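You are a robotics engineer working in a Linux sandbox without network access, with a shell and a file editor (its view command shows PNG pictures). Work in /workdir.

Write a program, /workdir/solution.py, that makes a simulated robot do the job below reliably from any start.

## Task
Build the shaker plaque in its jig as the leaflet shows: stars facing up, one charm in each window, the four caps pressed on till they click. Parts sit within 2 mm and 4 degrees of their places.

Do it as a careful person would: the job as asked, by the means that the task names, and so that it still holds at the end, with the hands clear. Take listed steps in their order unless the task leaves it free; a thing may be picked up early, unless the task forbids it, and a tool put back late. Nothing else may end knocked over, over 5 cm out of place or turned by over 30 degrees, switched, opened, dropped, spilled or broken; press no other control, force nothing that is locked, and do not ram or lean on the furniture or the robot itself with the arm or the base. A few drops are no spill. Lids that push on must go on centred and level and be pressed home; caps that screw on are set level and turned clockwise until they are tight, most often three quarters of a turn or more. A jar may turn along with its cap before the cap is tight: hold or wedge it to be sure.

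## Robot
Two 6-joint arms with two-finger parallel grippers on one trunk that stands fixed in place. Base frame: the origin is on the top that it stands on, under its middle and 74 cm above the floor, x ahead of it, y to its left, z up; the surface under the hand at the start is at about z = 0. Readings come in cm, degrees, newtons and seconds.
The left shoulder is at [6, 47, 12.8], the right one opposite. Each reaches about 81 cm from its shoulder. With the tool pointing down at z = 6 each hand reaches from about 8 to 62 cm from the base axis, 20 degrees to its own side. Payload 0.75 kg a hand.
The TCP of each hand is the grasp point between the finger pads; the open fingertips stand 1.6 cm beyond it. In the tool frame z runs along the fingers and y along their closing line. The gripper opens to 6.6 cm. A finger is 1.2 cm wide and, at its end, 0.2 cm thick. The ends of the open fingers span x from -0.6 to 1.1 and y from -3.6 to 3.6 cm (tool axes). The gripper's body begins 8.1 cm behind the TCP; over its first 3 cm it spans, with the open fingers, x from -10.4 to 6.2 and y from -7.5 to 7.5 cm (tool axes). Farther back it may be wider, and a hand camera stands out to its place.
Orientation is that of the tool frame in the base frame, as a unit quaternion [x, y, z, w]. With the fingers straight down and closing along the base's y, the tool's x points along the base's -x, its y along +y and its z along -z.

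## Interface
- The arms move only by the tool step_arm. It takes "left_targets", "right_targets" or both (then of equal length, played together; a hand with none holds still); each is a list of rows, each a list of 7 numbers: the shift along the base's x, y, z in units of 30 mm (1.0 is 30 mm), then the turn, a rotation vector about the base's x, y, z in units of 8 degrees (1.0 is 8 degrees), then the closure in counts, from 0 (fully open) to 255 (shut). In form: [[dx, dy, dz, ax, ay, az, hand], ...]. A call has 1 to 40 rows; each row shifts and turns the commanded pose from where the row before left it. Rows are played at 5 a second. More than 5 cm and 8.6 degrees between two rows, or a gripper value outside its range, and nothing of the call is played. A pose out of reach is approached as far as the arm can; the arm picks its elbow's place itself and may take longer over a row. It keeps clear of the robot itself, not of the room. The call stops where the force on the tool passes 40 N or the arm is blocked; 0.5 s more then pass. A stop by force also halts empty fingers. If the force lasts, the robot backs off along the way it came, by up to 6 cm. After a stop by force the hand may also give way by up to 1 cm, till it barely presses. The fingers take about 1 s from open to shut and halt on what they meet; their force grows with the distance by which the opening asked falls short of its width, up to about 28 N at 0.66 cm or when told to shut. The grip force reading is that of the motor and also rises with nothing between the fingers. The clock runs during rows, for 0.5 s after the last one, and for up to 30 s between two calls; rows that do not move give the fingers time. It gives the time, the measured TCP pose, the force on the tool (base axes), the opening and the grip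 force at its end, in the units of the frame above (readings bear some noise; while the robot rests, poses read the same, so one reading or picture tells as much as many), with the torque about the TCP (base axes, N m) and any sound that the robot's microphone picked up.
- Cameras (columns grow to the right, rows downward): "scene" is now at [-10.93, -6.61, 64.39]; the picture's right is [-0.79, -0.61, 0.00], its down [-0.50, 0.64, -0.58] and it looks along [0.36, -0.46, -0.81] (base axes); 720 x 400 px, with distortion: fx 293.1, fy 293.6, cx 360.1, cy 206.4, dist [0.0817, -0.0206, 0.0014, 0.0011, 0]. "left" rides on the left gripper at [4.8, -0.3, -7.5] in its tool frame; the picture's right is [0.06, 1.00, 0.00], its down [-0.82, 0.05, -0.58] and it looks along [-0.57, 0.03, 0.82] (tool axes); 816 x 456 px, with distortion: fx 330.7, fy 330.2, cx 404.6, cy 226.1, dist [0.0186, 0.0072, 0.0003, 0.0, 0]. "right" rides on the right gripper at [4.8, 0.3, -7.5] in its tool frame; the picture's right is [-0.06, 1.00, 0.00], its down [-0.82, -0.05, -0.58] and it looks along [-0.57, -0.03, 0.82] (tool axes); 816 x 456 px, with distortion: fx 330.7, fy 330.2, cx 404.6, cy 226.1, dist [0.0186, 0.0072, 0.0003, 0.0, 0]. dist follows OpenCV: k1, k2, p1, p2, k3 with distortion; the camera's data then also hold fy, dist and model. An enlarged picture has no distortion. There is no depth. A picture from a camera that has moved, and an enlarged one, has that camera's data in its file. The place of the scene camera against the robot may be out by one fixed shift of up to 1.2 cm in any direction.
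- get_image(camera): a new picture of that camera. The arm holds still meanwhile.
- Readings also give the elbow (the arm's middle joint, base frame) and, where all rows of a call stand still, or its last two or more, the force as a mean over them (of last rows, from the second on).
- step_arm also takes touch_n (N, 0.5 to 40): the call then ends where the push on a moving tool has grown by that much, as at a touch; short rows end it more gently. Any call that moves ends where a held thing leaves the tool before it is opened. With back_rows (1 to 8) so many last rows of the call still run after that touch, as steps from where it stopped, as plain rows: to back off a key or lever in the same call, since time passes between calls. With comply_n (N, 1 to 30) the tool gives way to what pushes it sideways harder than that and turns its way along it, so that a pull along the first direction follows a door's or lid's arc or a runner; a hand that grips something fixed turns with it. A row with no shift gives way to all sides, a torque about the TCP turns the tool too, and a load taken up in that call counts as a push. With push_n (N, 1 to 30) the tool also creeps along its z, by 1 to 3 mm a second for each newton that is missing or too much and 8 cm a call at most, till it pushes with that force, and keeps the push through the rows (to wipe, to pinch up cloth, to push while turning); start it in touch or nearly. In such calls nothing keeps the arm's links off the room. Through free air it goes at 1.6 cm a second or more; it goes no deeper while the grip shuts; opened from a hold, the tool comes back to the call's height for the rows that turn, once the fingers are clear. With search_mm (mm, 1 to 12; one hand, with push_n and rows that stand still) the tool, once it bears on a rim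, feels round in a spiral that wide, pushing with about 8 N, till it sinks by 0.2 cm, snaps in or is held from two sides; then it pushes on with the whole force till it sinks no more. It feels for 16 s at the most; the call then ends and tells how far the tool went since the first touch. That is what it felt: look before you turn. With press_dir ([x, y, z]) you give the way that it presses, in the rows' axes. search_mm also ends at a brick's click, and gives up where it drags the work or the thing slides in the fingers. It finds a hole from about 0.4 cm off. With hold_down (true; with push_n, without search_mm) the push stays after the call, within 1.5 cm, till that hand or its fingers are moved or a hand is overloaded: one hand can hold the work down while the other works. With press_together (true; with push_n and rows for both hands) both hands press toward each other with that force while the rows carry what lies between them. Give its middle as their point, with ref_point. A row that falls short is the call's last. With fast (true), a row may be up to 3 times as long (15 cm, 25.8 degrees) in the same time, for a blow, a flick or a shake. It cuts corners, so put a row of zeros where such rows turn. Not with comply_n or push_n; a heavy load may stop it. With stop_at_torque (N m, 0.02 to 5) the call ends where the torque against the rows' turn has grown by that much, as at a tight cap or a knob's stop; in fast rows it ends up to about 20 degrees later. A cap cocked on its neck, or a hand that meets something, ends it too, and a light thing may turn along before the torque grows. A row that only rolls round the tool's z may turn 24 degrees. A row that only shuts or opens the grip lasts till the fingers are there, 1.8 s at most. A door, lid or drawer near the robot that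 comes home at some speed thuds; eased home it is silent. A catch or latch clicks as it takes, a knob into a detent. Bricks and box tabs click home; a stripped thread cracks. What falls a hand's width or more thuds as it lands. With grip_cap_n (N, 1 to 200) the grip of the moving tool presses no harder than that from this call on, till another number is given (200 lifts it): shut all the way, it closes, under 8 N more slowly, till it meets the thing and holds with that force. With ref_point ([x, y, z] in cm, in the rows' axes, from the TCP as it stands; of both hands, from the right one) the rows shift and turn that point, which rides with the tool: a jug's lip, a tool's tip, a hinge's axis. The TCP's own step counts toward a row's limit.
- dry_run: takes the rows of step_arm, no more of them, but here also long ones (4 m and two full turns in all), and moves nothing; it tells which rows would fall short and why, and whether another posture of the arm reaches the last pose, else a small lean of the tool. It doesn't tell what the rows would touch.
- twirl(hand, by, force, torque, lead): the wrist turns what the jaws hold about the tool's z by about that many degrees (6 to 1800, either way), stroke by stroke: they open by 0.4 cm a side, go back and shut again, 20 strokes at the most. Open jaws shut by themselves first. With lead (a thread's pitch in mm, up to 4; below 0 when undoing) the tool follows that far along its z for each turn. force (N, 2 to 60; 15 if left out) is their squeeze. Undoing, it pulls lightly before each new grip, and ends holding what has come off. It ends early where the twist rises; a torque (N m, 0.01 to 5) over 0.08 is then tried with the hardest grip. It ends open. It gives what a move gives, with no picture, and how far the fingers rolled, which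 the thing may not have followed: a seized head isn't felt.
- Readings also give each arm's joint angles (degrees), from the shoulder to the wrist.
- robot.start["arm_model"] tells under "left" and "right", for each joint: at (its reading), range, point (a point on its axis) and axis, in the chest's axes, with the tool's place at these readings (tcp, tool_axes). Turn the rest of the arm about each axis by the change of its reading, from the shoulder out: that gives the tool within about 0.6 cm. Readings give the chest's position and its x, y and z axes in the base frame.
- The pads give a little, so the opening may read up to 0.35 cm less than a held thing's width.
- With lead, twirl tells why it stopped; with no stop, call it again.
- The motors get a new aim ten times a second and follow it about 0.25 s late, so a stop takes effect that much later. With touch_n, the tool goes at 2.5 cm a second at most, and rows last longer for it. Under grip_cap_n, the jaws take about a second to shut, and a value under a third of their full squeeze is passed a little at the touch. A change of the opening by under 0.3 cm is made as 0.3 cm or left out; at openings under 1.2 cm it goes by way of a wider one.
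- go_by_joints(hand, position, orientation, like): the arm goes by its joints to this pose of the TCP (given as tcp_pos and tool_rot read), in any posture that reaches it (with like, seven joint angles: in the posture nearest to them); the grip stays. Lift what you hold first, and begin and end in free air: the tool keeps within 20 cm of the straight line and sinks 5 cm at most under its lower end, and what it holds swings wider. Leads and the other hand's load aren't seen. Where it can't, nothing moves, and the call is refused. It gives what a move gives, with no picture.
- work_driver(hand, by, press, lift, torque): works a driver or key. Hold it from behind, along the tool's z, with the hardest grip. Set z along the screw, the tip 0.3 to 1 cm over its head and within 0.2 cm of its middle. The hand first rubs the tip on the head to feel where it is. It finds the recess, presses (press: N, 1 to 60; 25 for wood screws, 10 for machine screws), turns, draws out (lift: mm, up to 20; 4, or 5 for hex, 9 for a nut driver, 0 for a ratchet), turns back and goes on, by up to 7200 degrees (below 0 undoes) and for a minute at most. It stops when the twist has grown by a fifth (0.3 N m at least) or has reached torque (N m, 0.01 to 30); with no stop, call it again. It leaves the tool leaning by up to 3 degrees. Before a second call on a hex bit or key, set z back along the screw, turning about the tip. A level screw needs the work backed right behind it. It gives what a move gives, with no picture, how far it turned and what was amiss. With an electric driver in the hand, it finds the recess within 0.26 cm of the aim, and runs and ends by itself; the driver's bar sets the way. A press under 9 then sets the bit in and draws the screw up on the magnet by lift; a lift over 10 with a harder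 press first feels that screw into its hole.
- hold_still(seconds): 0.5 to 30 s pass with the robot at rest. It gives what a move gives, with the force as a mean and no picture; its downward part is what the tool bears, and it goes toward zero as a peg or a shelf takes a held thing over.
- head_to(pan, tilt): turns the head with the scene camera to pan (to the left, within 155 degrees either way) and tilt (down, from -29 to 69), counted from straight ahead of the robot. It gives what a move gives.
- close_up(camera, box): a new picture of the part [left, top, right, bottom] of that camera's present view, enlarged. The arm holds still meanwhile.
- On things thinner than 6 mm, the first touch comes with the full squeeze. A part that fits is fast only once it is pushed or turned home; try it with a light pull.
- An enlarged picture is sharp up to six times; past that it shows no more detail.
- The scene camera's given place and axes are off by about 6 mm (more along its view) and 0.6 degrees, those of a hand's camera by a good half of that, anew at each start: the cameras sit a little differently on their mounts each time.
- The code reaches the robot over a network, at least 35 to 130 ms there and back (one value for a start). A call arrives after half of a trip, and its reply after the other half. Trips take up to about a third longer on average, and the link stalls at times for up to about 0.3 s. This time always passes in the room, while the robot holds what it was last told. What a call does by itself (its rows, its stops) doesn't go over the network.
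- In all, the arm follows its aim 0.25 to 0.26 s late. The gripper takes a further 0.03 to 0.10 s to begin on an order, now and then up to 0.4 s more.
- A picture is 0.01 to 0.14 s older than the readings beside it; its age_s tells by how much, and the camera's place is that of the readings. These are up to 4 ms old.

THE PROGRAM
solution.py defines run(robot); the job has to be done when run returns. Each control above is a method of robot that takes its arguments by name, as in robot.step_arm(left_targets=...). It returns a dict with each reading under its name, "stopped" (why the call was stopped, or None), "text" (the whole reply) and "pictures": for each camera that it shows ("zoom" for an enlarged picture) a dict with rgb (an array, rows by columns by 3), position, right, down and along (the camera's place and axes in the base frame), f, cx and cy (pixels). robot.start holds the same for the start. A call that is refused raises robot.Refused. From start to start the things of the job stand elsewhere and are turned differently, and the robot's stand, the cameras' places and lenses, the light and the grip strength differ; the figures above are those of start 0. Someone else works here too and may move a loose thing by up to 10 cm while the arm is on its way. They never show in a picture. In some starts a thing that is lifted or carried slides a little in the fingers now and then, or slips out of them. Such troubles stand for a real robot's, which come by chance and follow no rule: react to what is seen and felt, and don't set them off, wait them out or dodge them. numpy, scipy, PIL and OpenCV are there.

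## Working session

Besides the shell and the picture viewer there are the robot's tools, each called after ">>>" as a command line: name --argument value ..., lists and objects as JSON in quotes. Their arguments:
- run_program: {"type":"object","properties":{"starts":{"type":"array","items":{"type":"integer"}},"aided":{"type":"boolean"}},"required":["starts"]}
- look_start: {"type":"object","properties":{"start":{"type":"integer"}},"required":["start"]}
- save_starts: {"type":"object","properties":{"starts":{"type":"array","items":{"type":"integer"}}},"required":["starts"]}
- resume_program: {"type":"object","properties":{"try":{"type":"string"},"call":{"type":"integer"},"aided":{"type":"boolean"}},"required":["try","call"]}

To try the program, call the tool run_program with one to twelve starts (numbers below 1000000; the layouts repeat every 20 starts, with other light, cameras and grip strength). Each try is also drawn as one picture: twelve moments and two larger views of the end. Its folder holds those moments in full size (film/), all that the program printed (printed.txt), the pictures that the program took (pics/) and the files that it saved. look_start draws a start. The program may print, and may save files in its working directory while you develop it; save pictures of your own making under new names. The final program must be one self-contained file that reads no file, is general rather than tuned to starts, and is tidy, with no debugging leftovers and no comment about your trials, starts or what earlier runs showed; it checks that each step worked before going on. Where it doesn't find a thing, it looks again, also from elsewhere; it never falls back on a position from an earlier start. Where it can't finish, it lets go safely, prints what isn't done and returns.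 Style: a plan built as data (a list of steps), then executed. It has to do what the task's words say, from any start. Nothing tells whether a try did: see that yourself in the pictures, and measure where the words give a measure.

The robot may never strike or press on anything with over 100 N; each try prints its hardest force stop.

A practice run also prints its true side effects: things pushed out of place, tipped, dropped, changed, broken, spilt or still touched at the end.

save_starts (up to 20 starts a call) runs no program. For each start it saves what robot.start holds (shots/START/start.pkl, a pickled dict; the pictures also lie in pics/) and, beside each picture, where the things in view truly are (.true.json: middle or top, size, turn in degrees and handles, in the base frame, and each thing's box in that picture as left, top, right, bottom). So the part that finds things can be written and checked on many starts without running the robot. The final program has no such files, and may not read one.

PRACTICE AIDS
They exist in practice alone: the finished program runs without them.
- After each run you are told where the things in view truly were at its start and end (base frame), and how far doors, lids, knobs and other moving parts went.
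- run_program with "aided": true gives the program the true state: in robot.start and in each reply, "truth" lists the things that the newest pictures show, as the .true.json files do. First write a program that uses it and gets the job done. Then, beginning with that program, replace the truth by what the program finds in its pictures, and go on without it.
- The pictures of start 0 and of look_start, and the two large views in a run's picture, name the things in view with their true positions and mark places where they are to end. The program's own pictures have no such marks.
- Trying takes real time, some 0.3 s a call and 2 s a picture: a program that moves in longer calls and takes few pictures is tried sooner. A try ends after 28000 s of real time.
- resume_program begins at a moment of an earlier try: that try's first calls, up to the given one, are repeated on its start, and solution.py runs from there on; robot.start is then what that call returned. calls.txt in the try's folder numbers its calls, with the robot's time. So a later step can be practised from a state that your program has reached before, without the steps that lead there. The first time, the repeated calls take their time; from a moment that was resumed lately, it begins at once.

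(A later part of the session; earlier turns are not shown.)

```bash
cd /workdir && cat src/4_job.py
```

```text
# ---------------------------------------------------------------- the plaque in its jig

CHARMS = {STAR: -4, HEART: 0, DISC: 4}      # where each one's window is along the plaque
SPINS_ON_EDGE = {STAR: (0,), HEART: (180, 47, -47), DISC: (0,)}     # at which each one can stand on its edge
POST_PLAY = (-0.1, -0.05, 0, 0.05, 0.1)
SIDES = [np.array([(x, y, 0) for x in np.arange(-4.5, 4.6, 0.5)]) for y in (-2.05, 2.05)]     # solid in every layer
ENDS = [np.array([(end * x, y, 0) for x in (6.1, 7.5) for y in np.arange(-1, 1.1, 0.25)]) for end in (-1, 1)]


class Plaque:
    """What has been built so far."""

    def __init__(self, jig):
        self.jig = self.back = jig
        self.layers = []
        self.caps = []

    @property
    def top(self):
        return BACK_TOP + sum(layer.height for layer in self.layers)

    def seat(self, layer):
        return self.back @ shift(z=seat_height(layer))

    def window(self, charm, views=None):
        """The place for a charm: by the posts, or by the spacer frame where these views show it."""
        return (self.seated_pose(SPACER, views) if views else self.seat(SPACER)) @ shift(CHARMS[charm])

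    def cap_seat(self, index):
        return self.back @ shift(*POSTS[index], self.top)

    def post_under(self, cap):
        """The index of the post that a cap sits on, or None."""
        if cap[2, 3] < POST_TOP - 0.2 and tilt_of(cap) < 15:
            return next((i for i in range(len(POSTS)) if distance(cap, self.cap_seat(i)) < 0.5), None)

    def ground(self, points, margin=0.0):
        """The height of the table, the jig or the plaque under these points; margin widens all that stands up."""
        x, y = np.abs(apply(inverse(self.back), points)[:, :2]).T
        z = np.where((x < 10 + margin) & (y < 4 + margin), JIG_TOP, 0.0)
        z[(x < 8 + margin) & (y < 2.5 + margin)] = self.top
        if self.layers[-1:] in ([SPACER], [FRONT]):
            z[np.maximum(np.minimum(x, np.abs(x - 4)), y) < WINDOW / 2 - margin] -= self.layers[-1].height
        z[np.hypot(x - POSTS[-1, 0], y - POSTS[-1, 1]) < POST_RADIUS + margin] = POST_TOP
        for cap in self.caps:
            z[np.linalg.norm(points[:, :2] - cap[:2, 3], axis=1) < CAP.radius + margin] = self.top + CAP.height
        return z

    def clash(self, points, margin=0.1):
        """How deep these points go into the table, the jig or the plaque."""
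        return max((self.ground(points, margin) - points[:, 2]).max(), 0)

    def may_bear(self, part, place, slack):
        """Whether a loose part could lie like this."""
        middle = part.middle(place)[None]
        if middle[0, 2] < self.ground(middle, -0.5)[0] - slack:
            return False
        lowest = apply(place, part.corners())[:, 2].min()
        if part.is_layer:
            return lowest > -slack and not self.pierces(part, place, slack)
        return -slack < lowest < self.ground(middle, part.radius + 0.3)[0] + slack

    def pierces(self, layer, place, slack):
        """Whether a post would stick through a layer where it is solid."""
        feet, tips = (apply(inverse(place) @ self.back, raised(POSTS, z)) for z in (0, POST_TOP))
        crossings = tips - (tips - feet) * tips[:, 2:] / (tips - feet)[:, 2:]
        return any(layer.depth_at(point) > slack - 0.15 for point in crossings[tips[:, 2] > slack + 0.1])

    def shape_of(self, part, place):
        """A part's edges near a place, without those that the jig hides if the part lies beside it."""
        if part.is_layer or self.ground(part.middle(place)[None])[0] > 0:
            return part.edges
        return lambda eye: unhidden(part.edges(eye), eye, (-10, -4, 0), (10, 4, JIG_RIM), inverse(self.jig) @ place)

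    def fit(self, views, guess, spread, reaches):
        """Fits the jig and the plaque's back, which has a little play in it."""
        def place(values):
            jig = guess @ twist(values[:6])
            return [jig, jig @ flat(values[6], values[7], 0, values[8])]

        shapes = [lambda eye: jig_edges(eye, self.top), lambda eye: post_edges(eye, self.top)]
        return fit_edges(views, shapes, place, np.r_[spread, 0.05, 0.05, 0.3], reaches)

    def seated_pose(self, layer, views):
        """Where a layer on the posts is, as these views show it."""
        fit = fit_pose(views, layer.edges, self.seat(layer), (0.2, 0.2, 0.1, 0.15, 0.15, 0.4),
                       (0.35, 0.22, 0.12, 0.06))
        note("seated", fit.agreement, fit.values)
        return fit.poses[0] if fit.agreement[0] > 0.5 else self.seat(layer)

    def post_tip(self, index, views):
        """The tip of a post, as a wide and an enlarged view show it."""
        post = self.seated_pose(FRONT, views) @ shift(*POSTS[index], -seat_height(FRONT))
        fit = fit_pose(views[1:], lambda eye: post_edges(eye, self.top, [(0, 0)]), post,
                       (0.1, 0.1, 0.01, 0.01, 0.01, 0.01), (0.06, 0.04, 0.03),
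                       [(x, y, 0, 0, 0, 0) for x in POST_PLAY for y in POST_PLAY])
        note("post", fit.agreement, fit.values)
        return (fit.poses[0] if fit.agreement[0] > 0.6 else post) @ shift(z=POST_TOP)

    def is_on_posts(self, layer, place):
        miss = gap(aligned(layer, place, self.seat(layer)), self.seat(layer))
        highest_hole = apply(place, raised(POSTS, 0))[:, 2].max()
        return np.abs(miss[:2]).max() < 0.5 and abs(miss[5]) < 2 and highest_hole < POST_TOP - 0.2

    def is_seated(self, layer, place):
        highest_corner = apply(place, raised(PLATE, 0))[:, 2].max()
        return self.is_on_posts(layer, place) and highest_corner < seat_height(layer) + 0.3

    def shows_pane(self, view, place):
        """Whether the spacer is tinted wherever a pane at this place covers it; one that hangs above tints it more."""
        chart = Chart([view], self.back[:2, 3] - 9, self.back[:2, 3] + 9, self.top, 6)
        covered = chart.shadow(PANE, place, 0)
        strips = [apply(self.back, strip) for strip in SIDES + ENDS]
        tints = [-np.median(chart.values(chart.red, s)) for s in strips if chart.values(covered, s).mean() > 0.8]
        if not tints:
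            return True
        hangs = np.median(tints) > 0.09
        return min(tints) > max(0.015, 0.3 * np.median(tints)) and not (hangs and self.is_seated(PANE, place))


def is_toppled(place):
    return tilt_of(place) > 50


def is_in_window(place, window):
    return distance(place, window) < 2 and place[2, 3] < window[2, 3] + SPACER.height - 0.2 and not is_toppled(place)


def aligned(part, place, like):
    """The place, turned by one of the part's symmetries to come nearest to another pose."""
    turned = wrap(yaw_of(inverse(place) @ like))
    return place @ turn((0, 0, part.symmetry * round(turned / part.symmetry) if part.symmetry else turned))


def tumbles(part):
    """The ways in which a dropped part may have turned about its middle."""
    if part.is_layer:
        turns = [turn((roll, pitch, 0)) for roll in (0, -22, 22, -45, 45) for pitch in (0, -8, 8)]
    elif part is CAP:
        turns = [np.eye(4), FLIP] + [turn(tilt * heading(yaw)) for tilt in (90, 140) for yaw in range(0, 360, 30)]
    else:
        turns = [np.eye(4)] + [turn(22 * heading(yaw)) for yaw in range(0, 360, 45)]
        turns += [turn(yaw * UP) @ turn((90, 0, 0)) @ turn(spin * UP)
                  for yaw in range(0, 180, 20) for spin in SPINS_ON_EDGE[part]]
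    return [shift(z=part.height / 2) @ T @ shift(z=-part.height / 2) for T in turns]


# ---------------------------------------------------------------- grips

@dataclass(eq=False)
class Grip:
    """A way to hold a part."""
    width: float
    hand: np.ndarray    # the hand's pose in the part's axes
    cost: float = 0.0
    slack: float = 0.35     # how much narrower the part may turn out to be
    play: float = 1.6       # how much wider than the part the fingers open
    leeway: float = 0.1     # how far the hand may be off

    @property
    def opening(self):
        return min(self.width + self.play, FULL_OPENING)

    @property
    def clenched(self):
        """The opening to ask for. Wide grips stop short, so as not to rake over the plaque after a slip."""
        return self.width - self.slack - 0.55 if self.width > 2 else 0.0


def tip_drop(lean):
    """How far the lower corner of a leaning fingertip lies under its middle."""
    return 0.5 * abs(np.sin(np.radians(lean)))


LEANS = (0, 10, 20, 30, 42, -10, -20, -30)
SETTING_LEANS = range(-24, 49, 6)
PUSHING_LEAN = 25
ROUND = range(0, 360, 15)
ACROSS = [Grip(5.0, pointing_down((0, 0, 0.05), yaw)) for yaw in (0, 180)]
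GRIPS = {
    BOARD: ACROSS,
    SPACER: [Grip(4.8, pointing_down((0, 0, 0.4), yaw, lean)) for yaw in (-90, 90) for lean in (0, -10, -20)],
    PANE: ACROSS,
    FRONT: ACROSS,
    STAR: [Grip(2.25, pointing_down(0.165 * heading(yaw + 90) + 0.55 * UP, yaw + flip, lean))
           for yaw in range(0, 360, 72) for flip in (0, 180) for lean in LEANS],
    HEART: [Grip(2.08, pointing_down((0, 0, 0.55), yaw, lean)) for yaw in (0, 180) for lean in LEANS]
           + [Grip(2.3, pointing_down((0, 0.4, 0.55), yaw, lean), 60) for yaw in (-90, 90) for lean in LEANS],
    DISC: [Grip(2.3, pointing_down((0, 0, 0.55), yaw, lean)) for yaw in ROUND for lean in LEANS],
    CAP: [Grip(1.44, pointing_down((0, 0, depth + tip_drop(lean)), yaw, lean), cost)
          for yaw in ROUND for lean in LEANS for depth, cost in ((0.15, 0), (0.55, 50))],
}
GRIPPER_BODY = np.array([(x, side * y, z) for side in (-1, 1)
                         for x, y, z in ((0, 7.5, -9.7), (-10.4, 3, -9.7), (6.2, 3, -9.7), (0, 5.8, -5))])
FINGER_ROOM = np.array([(x, y, 0) for x in np.linspace(-1.1, 0.9, 6) for y in np.linspace(0.3, 2, 6)])


def toppled_grips(part, place):
    """Grips on a part that is not upright; the cheap ones lean so that the wrist can then stand it up."""
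    middle = apply(place, (0, 0, 0.55))
    to_top = np.degrees(np.arctan2(place[1, 2], place[0, 2]))
    grips = []
    for yaw, lean in product(ROUND, LEANS):
        hand = inverse(place) @ pointing_down(middle, to_top + yaw, lean) @ shift(z=0.3)
        width = np.ptp(apply(inverse(hand), part.corners())[:, 1])
        excess = max(width - 2 * part.radius, 0)
        tilt = min(tilt_of(pointing_down(middle, 0, other) @ inverse(hand)) for other in SETTING_LEANS)
        grips.append(Grip(width - excess + 0.26, hand, 6 * max(tilt, 20) + 300 * excess, slack=0.7))
        if part is not CAP and yaw % 180 == 90:     # by its faces, a charm comes out of a window
            grips.append(Grip(part.height + 0.2, hand @ shift(z=-0.85), 300))
    return grips


def window_grips(charm, place, window):
    """Shallow grips with which the fingertips fit between a flat charm and its window; roomy ones are cheap."""
    grips, rim = [], charm.rim()
    for yaw, along in product((0, 180) if charm is HEART else range(0, 360, 3), (-0.3, -0.15, 0, 0.15, 0.3)):
        hand = pointing_down(along * heading(yaw) + (charm.height - 0.28) * UP, yaw)
        x, y, _ = apply(inverse(hand), rim).T
        low, high = y[np.abs(x) < 0.5].min(), y[np.abs(x) < 0.5].max()
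        hand = hand @ shift(y=(low + high) / 2)
        fingertips = apply(inverse(window) @ place @ hand, raised(rectangle(1.2, high - low + 0.7), 0))
        room = WINDOW / 2 - np.abs(fingertips[:, :2]).max()
        if room > 0.05:
            grips.append(Grip(high - low, hand, -5000 * room, play=0.3, leeway=0.04))
    return grips


def best_push(charm, place, window):
    """Which way to push a charm towards its window's middle, and where its rim has room for the fingertips."""
    top = apply(place, (0, 0, charm.height))
    rim = apply(place, charm.rim()) - top
    wanted = unit((window[:3, 3] - top) * (1, 1, 0))
    pushes = []
    for yaw in range(0, 360, 5):
        along, across = heading(yaw), heading(yaw + 90)
        point = top + along * (rim @ along)[np.abs(rim @ across) < 0.22].min()
        heels = apply(inverse(window), [point - 0.55 * along + side * across for side in (-0.25, 0.25)])
        pushes.append((along @ wanted - 1.5 * max(np.abs(heels[:, :2]).max() - WINDOW / 2, 0), yaw, point))
    return max(pushes, key=lambda push: push[0])[1:]


def gripper_points(width, opening):
    """Points of the gripper's body, and of the space that the fingers sweep between these openings."""
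    finger = np.array([(x, y, -h) for h in (0, 0.4, 0.8, 1.3, 2, 3, 4)
                       for x in np.linspace(-0.5 - 0.4 * h, 0.5 + 0.19 * h, 5)
                       for y in np.linspace(width / 2 + 0.11 * h, opening / 2 + 0.2 + 0.46 * h, 5)])
    return np.vstack([finger, finger * (1, -1, 1), GRIPPER_BODY])


@dataclass
class Sighting:
    """A part as the hand camera saw it, with a chart of what else lies round it."""
    place: np.ndarray
    views: list = None
    chart: Chart = None
    clutter: np.ndarray = None

    def crowding(self, hand, width):
        """The share of the room for the fingers that other things take up."""
        if self.chart is None:
            return 0.0
        finger = FINGER_ROOM + (0, width / 2, 0)
        return self.chart.values(self.clutter, apply(hand, np.vstack([finger, finger * (1, -1, 1)]))).mean()


@dataclass
class Load:
    """A part in the fingers."""
    part: Part
    grip: Grip
    held: np.ndarray        # its pose in the hand's frame
    slips_before: int


# ---------------------------------------------------------------- the job

TRAVEL_HEIGHT = 8.0
CARRY_HEIGHT = POST_TOP + 1.5
PARKED = pointing_down((29, -46, 29), 0)
CALIBRATION_POSES = (   # where the fingertips are from the jig's middle; the hand's yaw and lean
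    ((0, -7, 15), 90, 0), ((0, -6, 8), 90, 0), ((3, -6, 10), 130, 0), ((-3, -3, 10), 45, 0), ((0, 0, 9), 0, 0),
    ((-4, 0, 14), 0, 15), ((0, 7, 9), -70, 0),
)
LOOKOUTS = ((28, -30, 90), (24, -24, 0), (28, -45, 0), (22, -14, 90), (34, -12, 45), (18, -26, 90), (32, -40, -45),
            (34, -18, 170), (30, -12, -70))
OTHER_HEIGHTS = (0.0, 0.7, 1.5, 2.3, 3.2, 4.0, 4.7)
LOOSE_SPREAD = (0.4, 0.4, 0.5, 9, 9, 6)
CAP_AIMS = ((-0.07, 0), (-0.17, 0), (-0.08, 0.1), (-0.08, -0.1), (0.04, 0))    # along and across the arm
THREADING_YAW = {BOARD: 90, SPACER: 0, PANE: 90, FRONT: 90}
ATTEMPTS = 12


def viewpoint(part, place, yaw):
    """A hand pose from which the camera sees the whole of a long part."""
    behind = -((apply(place, part.corners()) - place[:3, 3]) @ heading(yaw)).min()
    height = max(TRAVEL_HEIGHT, place[2, 3] + 6)
    return pointing_down(place[:3, 3] * (1, 1, 0) - max(behind - 3.8, 0) * heading(yaw) + height * UP, yaw)


class Job:
    def __init__(self, robot):
        self.robot = robot
        self.arm = Arm(robot, "right")
        self.room = self.plaque = None
        self.leads = {}         # for each part, the places at which it may lie
        self.homes = {}         # for each part, where it was first picked up
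        self.load = None
        self.failed_grips = []  # hand poses at which no part was got hold of
        self.regrips_left = dict.fromkeys(CHARMS, 3)
< truncated lines 311-620 >
...lf.in_hand()
        return place

    def line_up(self, place, clearance, tolerance):
        """Holds the load still over a place, and makes sure that it has not slid meanwhile."""
        arm, load = self.arm, self.load
        for _ in range(4):
            if tilt_of(arm.hand @ load.held) > 20:
                break
            arm.settle(arm.over(place @ inverse(load.held), clearance), tolerance, 7 * load.part.is_layer)
            if self.in_hand() < tolerance + 0.03:
                return
        raise Setback(f"the {load.part.name} does not hold steady in the fingers")

    def lower(self, z):
        """Sinks until the load's underside is at this height. Returns how far above it the load stays."""
        arm = self.arm
        return arm.sink_to(arm.hand[2, 3] + z - (arm.hand @ self.load.held)[2, 3])

    def release(self, place, room, height):
        """Lets go of the load at a place, at first opening by this much only, and rises to a height."""
        arm, load = self.arm, self.load
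        self.load = None
        self.leads[load.part].insert(0, place)
        arm.set_opening(load.grip.width + room, 5)
        arm.rise(height, speed=6)
        arm.set_opening(FULL_OPENING)

    def set_down(self):
        """Puts a layer back, and a small part on the bare table, as upright as the wrist allows."""
        arm, load = self.arm, self.load
        points = gripper_points(load.grip.width, load.grip.opening)
        if load.part.is_layer:
            place = aligned(load.part, level(self.homes[load.part]), arm.hand @ load.held)
            hand = shift(z=0.05) @ place @ inverse(load.held)
        else:
            bulk = np.vstack([points, apply(load.held, load.part.corners())])
            hands = [pointing_down(self.room.spare_place(), yaw, lean) for yaw in ROUND for lean in SETTING_LEANS]
            hands = [shift(z=0.1 - apply(T, bulk)[:, 2].min()) @ T for T in hands]
            hands.sort(key=lambda T: 5 * tilt_of(T @ load.held) + tilt_of(T @ FLIP) + self.risk(T, points)
                       + 0.2 * abs(arm.yaw_at(T) - arm.yaw_at(arm.goal)))
            hand = next(filter(arm.may_go, hands), hands[0])
        note("set down", hand[:3, 3], arm.yaw_at(hand), tilt_of(hand @ FLIP), tilt_of(hand @ load.held))
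        arm.rise(CARRY_HEIGHT + 1.5, speed=4)
        arm.travel(shift(z=2) @ hand, CARRY_HEIGHT + 1.5)
        try:
            arm.settle(arm.over(hand, 0.5), 0.25)
            arm.sink_to(hand[2, 3])
        finally:
            self.release(hand @ load.held if load.part.is_layer else shift(*hand[:2, 3]), 1.6, TRAVEL_HEIGHT)

    def stand_up(self, part, sighting):
        """Brings a toppled cap onto its open end, or a charm that stands on edge onto its face."""
        for _ in range(5):
            if not is_toppled(sighting.place):
                return sighting
            self.pick(part, sighting)
            self.set_down()
            sighting = self.find(part)
        raise Setback(f"the {part.name} does not come upright")

    def push_down(self, point, forces):
        """Presses on a point with the shut fingertips."""
        arm = self.arm
        hand = pointing_down(point + 0.2 * UP, arm.yaw_at(arm.goal))
        arm.travel(shift(z=1.5) @ hand, TRAVEL_HEIGHT)
        arm.set_opening(0, 6)
        arm.settle(arm.over(hand, 0.4), 0.12)
        arm.sink(0.45)
        arm.press(forces)
        arm.rise(TRAVEL_HEIGHT)
        arm.set_opening(FULL_OPENING)

    def recover(self):
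        """Sets down what the fingers hold, and lifts the open hand clear."""
        arm, load = self.arm, self.load
        arm.play([arm.aim] * 3)
        if load and arm.slips == load.slips_before and arm.is_pinching():
            self.set_down()
        elif load:
            place = level(arm.hand @ load.held)
            below = self.plaque.ground(place[None, :3, 3], 1.5 if load.part.is_layer else 0)[0]
            place[2, 3] = min(place[2, 3], POST_TOP) if below and load.part.is_layer else below
            self.leads[load.part].insert(0, place)
            self.load = None
        if arm.is_pinching():
            arm.set_opening(arm.opening + 1.0)
        arm.rise(TRAVEL_HEIGHT)
        arm.set_opening(FULL_OPENING)

    # -- the leaflet's steps

    def lay(self, layer):
        """Threads a layer onto the posts, and presses it down if it hangs on them."""
        plaque, yaw = self.plaque, THREADING_YAW[layer]

        def inspect():
            self.arm.travel(viewpoint(layer, plaque.seat(layer), yaw), TRAVEL_HEIGHT)
            return self.look_again(layer).place

        self.look_at_posts(yaw)
        sighting = self.find(layer)
        place = sighting.place
        if not plaque.is_on_posts(layer, place):
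            self.pick(layer, sighting)
            self.thread(yaw)
            place = inspect()
        if plaque.is_on_posts(layer, place) and not plaque.is_seated(layer, place):
            self.push_down(max(apply(place, np.vstack(SIDES) + layer.height * UP), key=lambda p: p[2]), (5, 10, 14))
            place = inspect()
        note("laid", gap(aligned(layer, place, plaque.seat(layer)), plaque.seat(layer)))
        if not plaque.is_seated(layer, place):
            raise Setback(f"the {layer.name} does not lie flat on the posts")
        plaque.layers.append(layer)

    def thread(self, yaw):
        arm, load = self.arm, self.load
        layer, seat = load.part, self.plaque.seat(load.part)
        entry = self.carry(self.plaque.back @ shift(z=POST_TOP - 0.1), 1.3, yaw)
        self.line_up(entry, 0.45, 0.06)
        short = self.lower(entry[2, 3] - 0.35)
        note("entered", short, gap(arm.hand @ load.held, entry), arm.force)
        if short > 0.3:
            raise Setback(f"the {layer.name} did not go over the posts")
        fingertips = inverse(load.held)[2, 3]
        lowest = seat[2, 3] + max(0.05 - fingertips, 0.1)
        arm.move(shift(z=lowest - entry[2, 3]) @ entry @ inverse(load.held), speed=2.5)
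        self.in_hand()
        miss = gap(aligned(layer, arm.hand @ load.held, seat), seat)
        note("down", miss, arm.force)
        if np.abs(miss[:2]).max() > 0.4 or miss[2] > 0.9 or np.abs(miss[3:]).max() > 3:
            raise Setback(f"the {layer.name} did not slide down the posts")
        arm.move(shift(*-0.4 * miss[:2]) @ arm.goal)     # to the middle of its play; the joints overshoot
        note("centred", gap(aligned(layer, arm.hand @ load.held, seat), seat), arm.force)
        self.release(seat, 1.2, TRAVEL_HEIGHT)

    def put_in(self, charm):
        """Puts a charm into the middle of its window, the right way round."""
        plaque = self.plaque
        sighting = self.find(charm)
        if not is_in_window(sighting.place, plaque.window(charm)):
            self.pick(charm, self.stand_up(charm, sighting))
            self.drop_into(plaque.window(charm))
            sighting = self.look_again(charm)
        for tries_left in range(7, -1, -1):
            place = sighting.place
            window = aligned(charm, plaque.window(charm, sighting.views), place)
            miss = gap(place, window)
            note("placed", miss, truth_near(place, "charm"))
            if not is_in_window(place, window):
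                raise Setback(f"the {charm.name} is not in its window")
            lies_flat = miss[2] < 0.3 and tilt_of(place) < 8
            is_centred = lies_flat and np.linalg.norm(miss[:2]) < 0.15
            if not tries_left or (is_centred and abs(miss[5]) < 3):
                break
            if not (lies_flat and self.regrip(charm, sighting, window)):
                if is_centred:
                    break
                self.slide(charm, place, window)
            sighting = self.look_again(charm)
        if not lies_flat:
            raise Setback(f"the {charm.name} does not lie flat in its window")
        if np.linalg.norm(miss[:2]) > 0.2 or abs(miss[5]) > 4:
            print(f"The {charm.name} lies in its window, {np.linalg.norm(miss[:2]):.1f} cm off the middle"
                  f" and turned by {abs(miss[5]):.0f} degrees.")

    def check_charms(self):
        """Makes sure that all charms still lie in their windows before these are covered."""
        plaque = self.plaque
        for charm in CHARMS:
            self.arm.travel(viewpoint(SPACER, plaque.seat(SPACER), 90), TRAVEL_HEIGHT)
            seen = self.measure(charm, plaque.window(charm))
            if seen: note("check", gap(seen.place, plaque.window(charm, seen.views)), gap(seen.place, plaque.window(charm))[:2])
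            if seen is None or distance(seen.place, plaque.window(charm, seen.views)) > 0.2 or tilt_of(seen.place) > 8:
                self.put_in(charm)

    def regrip(self, charm, sighting, window):
        """Takes a charm out of its window and puts it in anew. Returns whether the fingers have room for that."""
        grips = window_grips(charm, sighting.place, window) if self.regrips_left[charm] else []
        grip = self.choose_grip(charm, sighting, grips)
        if grip:
            self.regrips_left[charm] -= 1
            self.pick(charm, sighting, grip)
            self.drop_into(self.plaque.window(charm))
        return grip is not None

    def drop_into(self, window):
        arm, load = self.arm, self.load
        place = self.carry(window, 3.6, arm.yaw_at(arm.goal))
        views = self.look_past_load(apply(window, raised(rectangle(7, 7), SPACER.height)))
        place = self.plaque.seated_pose(SPACER, views) @ inverse(self.plaque.seat(SPACER)) @ place
        fingertips = inverse(load.held)[2, 3] - tip_drop(tilt_of(load.held @ FLIP))
        over = shift(z=SPACER.height + 0.15 - fingertips) @ place
        for tolerance in (0.08, 0.1, 0.12, np.inf):
            self.line_up(over, 0.65, 0.06)
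            short = self.lower(over[2, 3])
            note("at window", gap(arm.hand @ load.held, place), arm.force)
            if distance(arm.hand @ load.held, place) < tolerance and short > -2 * tolerance:
                break
            arm.sink(-1.1)
        self.release(place, 0.45, self.plaque.top + 3)

    def slide(self, charm, place, window):
        """Moves a charm towards the middle of its window with the shut fingertips: by its rim if it lies flat."""
        arm = self.arm
        way = (window[:3, 3] - charm.middle(place)) * (1, 1, 0)
        bearing = arm.kinematics.bearing(place[:3, 3])
        if tilt_of(place) < 8:
            yaw, point = best_push(charm, flat(*place[:2, 3], window[2, 3], yaw_of(place)), window)
            sign = 1 if abs(wrap(yaw - bearing)) < 90 else -1
            hand = pointing_down(point, bearing + wrap(yaw - bearing, 180), sign * PUSHING_LEAN) @ shift(-0.2 * sign)
            way, depth = heading(yaw) * (way @ heading(yaw)), 0.05
            note("hook", yaw, point - place[:3, 3], way, apply(hand, [(0.5, 0, 0), (-0.5, 0, 0)]).ravel())
        else:
            hand = pointing_down(apply(place, (0, 0, charm.height + tip_drop(tilt_of(place)))), bearing)
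            depth = 0.35
        arm.travel(shift(z=2.5) @ hand, TRAVEL_HEIGHT)
        arm.set_opening(0, 6)
        arm.settle(arm.over(hand, 0.6), 0.08)
        arm.sink_to(hand[2, 3] - depth)
        arm.drag(way)
        arm.sink(-1)
        self.leads[charm][0] = flat(*place[:2, 3] + way[:2], window[2, 3], yaw_of(place))
        arm.rise(self.plaque.top + 3)
        arm.set_opening(FULL_OPENING)

    def cap_post(self, index):
        """Puts a cap on a post and presses it home."""
        plaque = self.plaque
        sighting = self.find(CAP)
        if plaque.post_under(sighting.place) != index:
            self.pick(CAP, self.stand_up(CAP, sighting))
            self.fit_cap(index)
            sighting = self.look_again(CAP)
            if plaque.post_under(sighting.place) != index:
                raise Setback("the cap did not stay on the post")
        self.press_home(flat(*sighting.place[:2, 3], plaque.top, 0))
        plaque.caps.append(self.leads[CAP].pop(0))
        self.clicks_before = self.arm.clicks

    def fit_cap(self, index):
        arm, plaque = self.arm, self.plaque
        for along, across in CAP_AIMS:
            tip = self.carry(plaque.back @ shift(*POSTS[index], POST_TOP), 3.2, arm.yaw_at(arm.goal))
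            views = self.look_past_load(apply(tip, raised(circle(0.8), -0.3)))
            entry = aligned(CAP, plaque.post_tip(index, views), tip)
            bearing = arm.kinematics.bearing(entry[:3, 3])
            self.line_up(shift(*along * heading(bearing) + across * heading(bearing + 90)) @ entry, 0.4, 0.035)
            short = self.lower(entry[2, 3] - 0.35)
            note("entered", short, gap(arm.hand @ self.load.held, entry), arm.force, truth_near(entry))
            if short < 0.2 and self.in_hand() < 0.15:
                break
            arm.sink(-1.2)
        else:
            raise Setback("the cap did not go over the post")
        self.clicks_before = arm.clicks
        self.lower(plaque.top + 0.25)
        self.release(entry @ shift(z=plaque.top + 0.15 - POST_TOP), 1.2, TRAVEL_HEIGHT)

    def press_home(self, place):
        """Presses a cap firmly from above, and harder for as long as it has not clicked."""
        arm = self.arm
        harder = (27, 31, 35) if arm.clicks == self.clicks_before else ()
        self.push_down(apply(place, (0, 0, CAP.height)), (8, 14, 19, 23, *harder))
        note("cap", arm.clicks - self.clicks_before, truth_near(place))
        if arm.clicks == self.clicks_before:
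            raise Setback("the cap did not click")

    # -- running the plan

    def attempt(self, step, arguments):
        """Carries out a step, starting it anew after a setback. Returns whether it is done."""
        for _ in range(ATTEMPTS):
            try:
                if self.upset:
                    self.recover()
                self.upset = False
                step(self, *arguments)
                return True
            except (Setback, self.robot.Refused, np.linalg.LinAlgError) as trouble:
                print(f"Setback: {trouble}")
                note("SETBACK", trouble)
                self.upset = True
        return False


PLAN = [
    ("clear the view", Job.clear_view),
    ("survey the table", Job.survey),
    ("calibrate the arm", Job.calibrate),
    ("lay the starry board", Job.lay, BOARD),
    ("lay the spacer frame", Job.lay, SPACER),
    *[(f"put in the {charm.name}", Job.put_in, charm) for charm in CHARMS],
    ("check the charms", Job.check_charms),
    ("lay the clear pane", Job.lay, PANE),
    ("lay the front frame", Job.lay, FRONT),
    *[(f"press on cap {index + 1}", Job.cap_post, index) for index in range(len(POSTS))],
]


def run(robot):
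    job = Job(robot)
    for index, (_, step, *arguments) in enumerate(PLAN):
        if not job.attempt(step, arguments):
            print("Not done: " + "; ".join(name for name, *_ in PLAN[index:]) + ".")
            break
    else:
        print("The plaque is built.")
    job.attempt(Job.park, ())
```

```bash
cd /workdir && sed -n 305,625p src/4_job.py
```

```text
        self.room = self.plaque = None
        self.leads = {}         # for each part, the places at which it may lie
        self.homes = {}         # for each part, where it was first picked up
        self.load = None
        self.failed_grips = []  # hand poses at which no part was got hold of
        self.regrips_left = dict.fromkeys(CHARMS, 3)
        self.clicks_before = 0
        self.upset = False      # a step broke off, and the hand is not yet empty and clear

    # -- getting ready

    def clear_view(self):
        """Takes the left arm away if it reaches over the table, and parks the right one."""
        left = Arm(self.robot, "left")
        left.read(self.arm.reply)
        if left.tool[1, 3] < 30:
            left.swing_aside()
        if left.tool[1, 3] < 30:
            raise Setback("the left arm is in the way")
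        self.park()

    def park(self):
        self.arm.travel(PARKED, 16, speed=16)

    def survey(self):
        views = head_views(self.robot)
        self.room = Room(views)
        self.plaque = Plaque(self.room.jig)
        for part in GRIPS:
            self.leads[part] = self.spot(views, part, len(POSTS) if part is CAP else 1)

    def calibrate(self):
        arm, jig = self.arm, self.plaque.jig
        for offset, yaw, lean in CALIBRATION_POSES:
            arm.travel(pointing_down(jig[:3, 3] + offset, yaw, lean), TRAVEL_HEIGHT)
            view = arm.look(find_fingers=True)
            chart = Chart([view], jig[:2, 3] - 16, jig[:2, 3] + 16, JIG_TOP, 5)
            _, guess = chart.find(JIG, yaw_of(jig) + np.arange(-10, 11, 2))[0]
            fit = self.plaque.fit([view], guess, (0.7, 0.7, 0.7, 3, 3, 3), (1.2, 0.8, 0.5, 0.3, 0.15, 0.1))
            note("calib", fit.agreement, gap(fit.poses[0], jig), fit.values[6:], arm.finger_match)
            if fit.agreement[0] > 0.5:
                arm.calibrate(view.joints, fit.poses[0], jig, np.linalg.inv(fit.information)[:6, :6])
        note("errors", arm.errors)
        if len(arm.sightings) < 5 or arm.finger_match < 0.6:
            raise Setback("the hand camera does not make out the jig and the fingers")

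    # -- looking at parts

    def lookalikes(self, chart, part):
        """A mask of the cells taken up by known things that could pass for a loose part."""
        mask = np.zeros(chart.seen.shape, bool)
        if part is CAP:
            for place in self.plaque.caps:
                mask |= chart.shadow(CAP, place, 0.3)
            for place in [] if self.plaque.layers else self.leads[STAR]:
                mask |= chart.shadow(STAR, place, 0.3)
        return mask

    def spot(self, views, part, count):
        """The places at which a part most likely shows in these views of the table."""
        chart = table_chart(views, part)
        found = chart.find(part, count=count, ignore=self.room.big_things(chart) | self.lookalikes(chart, part))
        note("spot", part.name, [(round(s, 2), T[:2, 3].round(1).tolist(), round(yaw_of(T))) for s, T in found])
        likely = max(0.12 if part.is_layer else 0.3, 0.5 * found[0][0])
        return [place for score, place in found if score > likely]

    def measure(self, part, guess):
        """Looks for a part near a place from where the hand is. Returns a Sighting, or None."""
        arm, plaque = self.arm, self.plaque
        wide = arm.look()
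        reach = part.radius + (4 if part.is_layer else 3)

        def by_colour(z):
            chart = Chart([wide], guess[:2, 3] - reach, guess[:2, 3] + reach, z + part.height,
                          6 if part.is_layer else 16)
            return chart, *chart.find(part, ignore=self.lookalikes(chart, part))[0]

        def by_edges(starts, spread):
            fits = [fit_pose(views[-1:], plaque.shape_of(part, T), T, spread, (0.5, 0.3, 0.15, 0.08, 0.04))
                    for T in starts]
            return [fit for fit in fits if plaque.may_bear(part, fit.poses[0], 0.4) and looks_right(fit.poses[0])]

        def looks_right(place):
            if part is PANE:
                return plaque.shows_pane(wide, place)   # the spacer's edges pass for the pane's
            if part is CAP and lacks_bore(views[-1], place):
                return False
            return part.is_layer or chart.coverage(part, place, self.lookalikes(chart, part)) > 0.45

        def convinces(fit):
            # From above, a toppled cap looks much like an upright one.
            in_doubt = part is CAP and not is_toppled(fit.poses[0]) and plaque.post_under(fit.poses[0]) is None
            return fit.agreement[0] > (0.9 if in_doubt else 0.76)

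        chart, score, seen = by_colour(part.righted(guess)[2, 3])
        if score < (0.05 if part.is_layer else 0.15):
            return None
        views = [wide] if part.is_layer else [wide, arm.zoom(wide, apply(seen, part.corners() * 1.8))]
        seats = [shift(z=0.1) @ plaque.cap_seat(i) for i in range(len(POSTS)) if part is CAP]
        plain = by_edges([seen, guess] + [T for T in seats if distance(T, seen) < 1.5], (0.3, 0.3, 0.165, 0.3, 0.3, 4))
        fits = list(filter(convinces, plain))
        if not fits:
            places = [by_colour(z)[2] for z in OTHER_HEIGHTS]
            if part.is_layer and distance(guess, plaque.back) < 4:
                places += [plaque.back @ shift(z=z) for z in OTHER_HEIGHTS]
            starts = [guess] + [place @ tumble for place in places for tumble in tumbles(part)]
            others = by_edges([T for T in starts if plaque.may_bear(part, T, 0.8)], LOOSE_SPREAD)
            others.sort(key=lambda fit: -fit.agreement[0])
            others += by_edges([fit.poses[0] for fit in others[:12]], LOOSE_SPREAD)
            fits = plain + [fit for fit in others if all(fit.agreement[0] > p.agreement[0] + 0.06 for p in plain)]
        fit = max(fits, key=lambda fit: fit.agreement[0], default=None)
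        if fit: note("measure", part.name, score, fit.agreement, len(fits), fit.poses[0][:3, 3], yaw_of(fit.poses[0]), tilt_of(fit.poses[0]))
        if fit is None or fit.agreement[0] < 0.6:
            return None
        place = fit.poses[0]
        face = place @ shift(z=CAP.profile[1][1])
        if part is CAP and not is_toppled(place) and shows_bore(views[-1], face):
            place = face @ FLIP
        place = aligned(part, level(place) if tilt_of(place) < 2 else place, guess)
        clutter = chart.seen & ((chart.vividness > 0.15) | (chart.light > 0.3)) & ~chart.shadow(part, place, 0.3)
        return Sighting(place, views, chart, clutter & ~chart.shadow(JIG, plaque.jig, 0.3))

    def scout(self, part, x, y, yaw):
        """The places at which the hand camera sees a part from high over the table, the nearest first."""
        self.arm.travel(self.arm.lifted(pointing_down((x, y, 17), yaw)), TRAVEL_HEIGHT)
        ahead = shift(x, y) @ shift(*7 * heading(yaw))
        return sorted(self.spot([self.arm.look()], part, 3 if part is CAP else 1), key=lambda T: distance(T, ahead))

    def places_to_look(self, part):
        """Yields where a part may be: where it was last seen, round there, as the head sees it, anywhere."""
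        leads = self.leads[part]
        while leads:
            last = leads.pop(0)
            yield last
            yaw = self.arm.kinematics.bearing(last[:3, 3])
            x, y, _ = last[:3, 3] - 7 * heading(yaw)
            yield from (place for place in self.scout(part, x, y, yaw) if distance(place, last) < 14)
        self.park()
        yield from self.spot(head_views(self.robot), part, 1 if part.is_layer else 4)
        for lookout in LOOKOUTS:
            yield from self.scout(part, *lookout)

    def hovering(self, hand):
        """A pose within reach, raised as far as it takes to keep the open fingers clear of the jig and the plaque."""
        fingers = apply(shift(z=-0.8) @ hand, gripper_points(FULL_OPENING - 1.5, FULL_OPENING + 1.5))
        return self.arm.lifted(shift(z=self.plaque.clash(fingers)) @ hand)

    def go_and_measure(self, part, guess):
        arm = self.arm
        upright = level(guess) if part.is_layer else part.righted(guess)
        grip = self.choose_grip(part, Sighting(upright))
        if grip is None:
            return None
        hand = upright @ grip.hand
        lookout = viewpoint(part, guess, arm.yaw_at(hand)) if part.is_layer else hand @ shift(z=-7.5)
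        arm.travel(self.hovering(lookout), TRAVEL_HEIGHT)
        return self.measure(part, guess)

    def find(self, part):
        """Goes over a loose part and measures it."""
        for guess in self.places_to_look(part):
            sighting = self.go_and_measure(part, guess)
            if sighting and part.is_layer and np.linalg.norm(gap(sighting.place, guess)[:3]) > 2:
                sighting = self.go_and_measure(part, sighting.place)
            if sighting:
                self.leads[part] = [sighting.place] + [T for T in self.leads[part] if distance(T, sighting.place) > 2]
                return sighting
        raise Setback(f"the {part.name} is nowhere to be seen within reach")

    def look_again(self, part):
        """Measures a part at the place where it was last seen or put."""
        sighting = self.measure(part, self.leads[part][0])
        if sighting is None:
            raise Setback(f"the {part.name} is not where it should be")
        self.leads[part][0] = sighting.place
        return sighting

    def look_at_posts(self, yaw):
        arm, plaque = self.arm, self.plaque
        arm.travel(viewpoint(JIG, plaque.jig, yaw), TRAVEL_HEIGHT)
        wide = arm.look()
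        ends = [apply(plaque.jig, raised(rectangle(5, 9, x), 3)) for x in (-8, 8)]
        views = [wide] + [arm.zoom(wide, end) for end in ends]
        fit = plaque.fit(views, plaque.jig, (0.1, 0.1, 0.1, 0.2, 0.2, 0.3), (0.3, 0.15, 0.08, 0.05))
        note("posts", fit.agreement, fit.values)
        if fit.agreement.min() > 0.4:
            plaque.back = fit.poses[1]

    def look_past_load(self, around):
        """A wide and an enlarged view, without the parts that the load hides."""
        wide = self.arm.look()
        views = [wide, self.arm.zoom(wide, around)]
        for view in views:
            view.cover(apply(view.hand @ self.load.held, self.load.part.corners()), 0.05)
        return views

    def in_hand(self):
        """Measures the part in the fingers. Returns how far it has moved since it was last measured."""
        arm, load = self.arm, self.load
        part = load.part
        wide = arm.look()
        guess = wide.hand @ load.held
        if part.is_layer:
            spread = (0.3, 0.2, 0.15, 1.5, 2, 1.5)
            ends = [apply(guess, raised(rectangle(6, 6.5, x), 0)) for x in (-6, 6)]
            views = [wide] + [arm.zoom(wide, end) for end in ends if wide.shows(wide.pixels(end)).any()
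                              and apply(inverse(wide.hand), end)[:, 0].mean() < 4]
        else:
            spread = (0.15, 0.15, 0.1, 1.5, 1.5, 0.01) if part is CAP else (0.15, 0.15, 0.08, 0.5, 0.5, 6)
            views = [arm.zoom(wide, apply(guess, part.corners() * 1.7))]

        def settled(fit):
            return fit.poses[0] if part.symmetry else aligned(part, fit.poses[0], guess)

        def moves(fit):
            return apply(settled(fit), part.corners()) - apply(guess, part.corners())

        reaches = (0.45, 0.25, 0.15, 0.08, 0.04)
        fits = [fit_pose(views, part.edges, guess, spread, reaches[first:]) for first in (0, 2)]
        if max(fit.agreement[0] for fit in fits) < 0.8:
            slid = [wide.hand @ twist((x, 0, z, 0, pitch, 0)) @ load.held
                    for x in (-0.5, 0, 0.5) for z in (0, 0.3) for pitch in (-24, -12, -5, 0, 5, 12, 24)]
            fits += [fit_pose(views, part.edges, T, 2 * np.array(spread), reaches) for T in slid]
        fit = max(fits, key=lambda fit: fit.agreement[0] - 0.15 * np.abs(moves(fit)).max() / max(part.radius / 2, 1))
        note("in hand", part.name, fit.agreement, gap(settled(fit), guess), arm.opening)
        if fit.agreement[0] < 0.5:
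            raise Setback(f"the {part.name} does not sit right in the fingers")
        load.held = inverse(wide.hand) @ settled(fit)
        return np.linalg.norm(moves(fit)[:, :2], axis=1).max()

    # -- handling parts

    def risk(self, hand, points):
        """A cost for the gripper's points coming near the leaflets or into the jig."""
        return 40 * self.room.intrusion(apply(hand, GRIPPER_BODY)) + 1000 * self.plaque.clash(apply(hand, points))

    def choose_grip(self, part, sighting, grips=None):
        """The grip that the arm can reach and that keeps best clear of other things, or None."""
        arm, place = self.arm, sighting.place
        liked = arm.kinematics.bearing(place[:3, 3])
        if part.is_layer:
            liked = THREADING_YAW[part] + wrap(yaw_of(place) - yaw_of(self.plaque.jig), 180)
        if grips is None:
            grips = toppled_grips(part, place) if is_toppled(place) and not part.is_layer else GRIPS[part]
        swept = {width: gripper_points(width, opening) for width, opening in {(g.width, g.opening) for g in grips}}

        def cost(grip):
            hand = place @ grip.hand
            crowding = 0 if part.is_layer else sighting.crowding(hand, grip.width)
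            tried = sum(distance(hand, T) < 1.5 and abs(wrap(arm.yaw_at(hand) - arm.yaw_at(T), 180)) < 35
                        for T in self.failed_grips)
            points = swept[grip.width] if sighting.chart else GRIPPER_BODY
            clashes, is_tight = (self.plaque.clash(apply(hand, points), margin) > 0.3 for margin in (0.1, 0.35))
            return clashes, (grip.cost + abs(wrap(arm.yaw_at(hand) - liked)) + 4 * tilt_of(hand @ FLIP)
                             + 80 * is_tight + 600 * crowding + 1000 * tried + self.risk(hand, points))

        from_above = [grip for grip in grips if tilt_of(place @ grip.hand @ FLIP) < 52]
        grip = next((grip for grip in sorted(from_above, key=cost) if arm.may_go(place @ grip.hand)), None)
        if grip: note("grip", arm.yaw_at(place @ grip.hand), tilt_of(place @ grip.hand @ FLIP), grip.width, "cost", cost(grip), "clash", self.plaque.clash(apply(place @ grip.hand, swept[grip.width])))
        return grip

    def pick(self, part, sighting, grip=None):
        arm = self.arm
        grip = grip or self.choose_grip(part, sighting)
        if grip is None:
            raise Setback(f"the {part.name} is out of reach")
        place, hand = sighting.place, sighting.place @ grip.hand
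        self.failed_grips.append(hand)
        approach = self.hovering(hand @ shift(z=-3 if part.is_layer else -2.5))
        arm.travel(approach, min(arm.goal[2, 3], TRAVEL_HEIGHT + 1))
        if not part.is_layer:
            place = self.look_again(part).place
            moved = part.middle(place) - part.middle(sighting.place)
            roughly = part is CAP or is_toppled(place)
            tipped = abs(wrap(tilt_of(inverse(place) @ sighting.place), 360 if part is CAP else 180))
            turned = tipped if roughly else np.abs(gap(place, sighting.place)[3:]).max()
            if np.abs(moved).max() > 1 or turned > (60 if part is CAP else 25):
                raise Setback(f"the {part.name} has moved")
            hand = shift(*moved) @ hand if roughly else place @ grip.hand
        if grip in ACROSS:
            hand = shift(z=-np.clip(hand[2, 3] - self.plaque.ground(hand[None, :3, 3], 1.5)[0] - 0.1, 0, 0.3)) @ hand
        clash = self.plaque.clash(apply(hand, gripper_points(grip.width, grip.opening)))
        hand = shift(z=min(clash, 2 * grip.leeway)) @ hand
        arm.set_opening(grip.opening)
        arm.settle(arm.over(hand, 0.9 if part is SPACER or is_toppled(place) else 0.6), grip.leeway, 3 * part.is_layer)
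        if arm.sink_to(hand[2, 3]) > 3 * grip.leeway:
            raise Setback(f"the fingers do not get down beside the {part.name}")
        note("at grip", gap(arm.hand, hand), arm.force)
        arm.set_opening(grip.clenched, 6)
        note("shut", arm.opening, arm.reply["right_grasp_force"], gap(arm.hand, hand))
        if not -grip.slack < arm.opening + 0.1 - grip.width < 0.35:
            arm.set_opening(grip.opening)
            raise Setback(f"the fingers did not take hold of the {part.name}")
        self.failed_grips.pop()
        held = inverse(arm.hand) @ place
        held[1, 3] = inverse(grip.hand)[1, 3]
        self.load = Load(part, grip, held, arm.slips)
        self.homes.setdefault(part, self.leads[part].pop(0))
        lowest = apply(place, part.corners())[:, 2].min()
        arm.rise(arm.goal[2, 3] + max(CARRY_HEIGHT - lowest, 1.5), speed=6)

    def carry(self, place, height, yaw):
        """Brings the load over a place. Returns the place, turned so that the hand's yaw comes near this one."""
        arm, load = self.arm, self.load
        points = gripper_points(load.grip.width, load.grip.width + 1.2)

        def cost(place):
            hand = place @ inverse(load.held)
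            return abs(wrap(arm.yaw_at(hand) - yaw)) + self.risk(hand, points if load.part is CAP else GRIPPER_BODY)

        places = sorted((place @ turn((0, 0, angle)) for angle in range(0, 360, load.part.symmetry or 15)), key=cost)
        place = next((T for T in places if arm.may_go(T @ inverse(load.held))), None)
        if place is None:
            raise Setback(f"the {load.part.name} cannot be placed from this grip")
        arm.travel(shift(z=height) @ place @ inverse(load.held), arm.goal[2, 3])
        self.in_hand()
        return place

    def line_up(self, place, clearance, tolerance):
        """Holds the load still over a place, and makes sure that it has not slid meanwhile."""
        arm, load = self.arm, self.load
```

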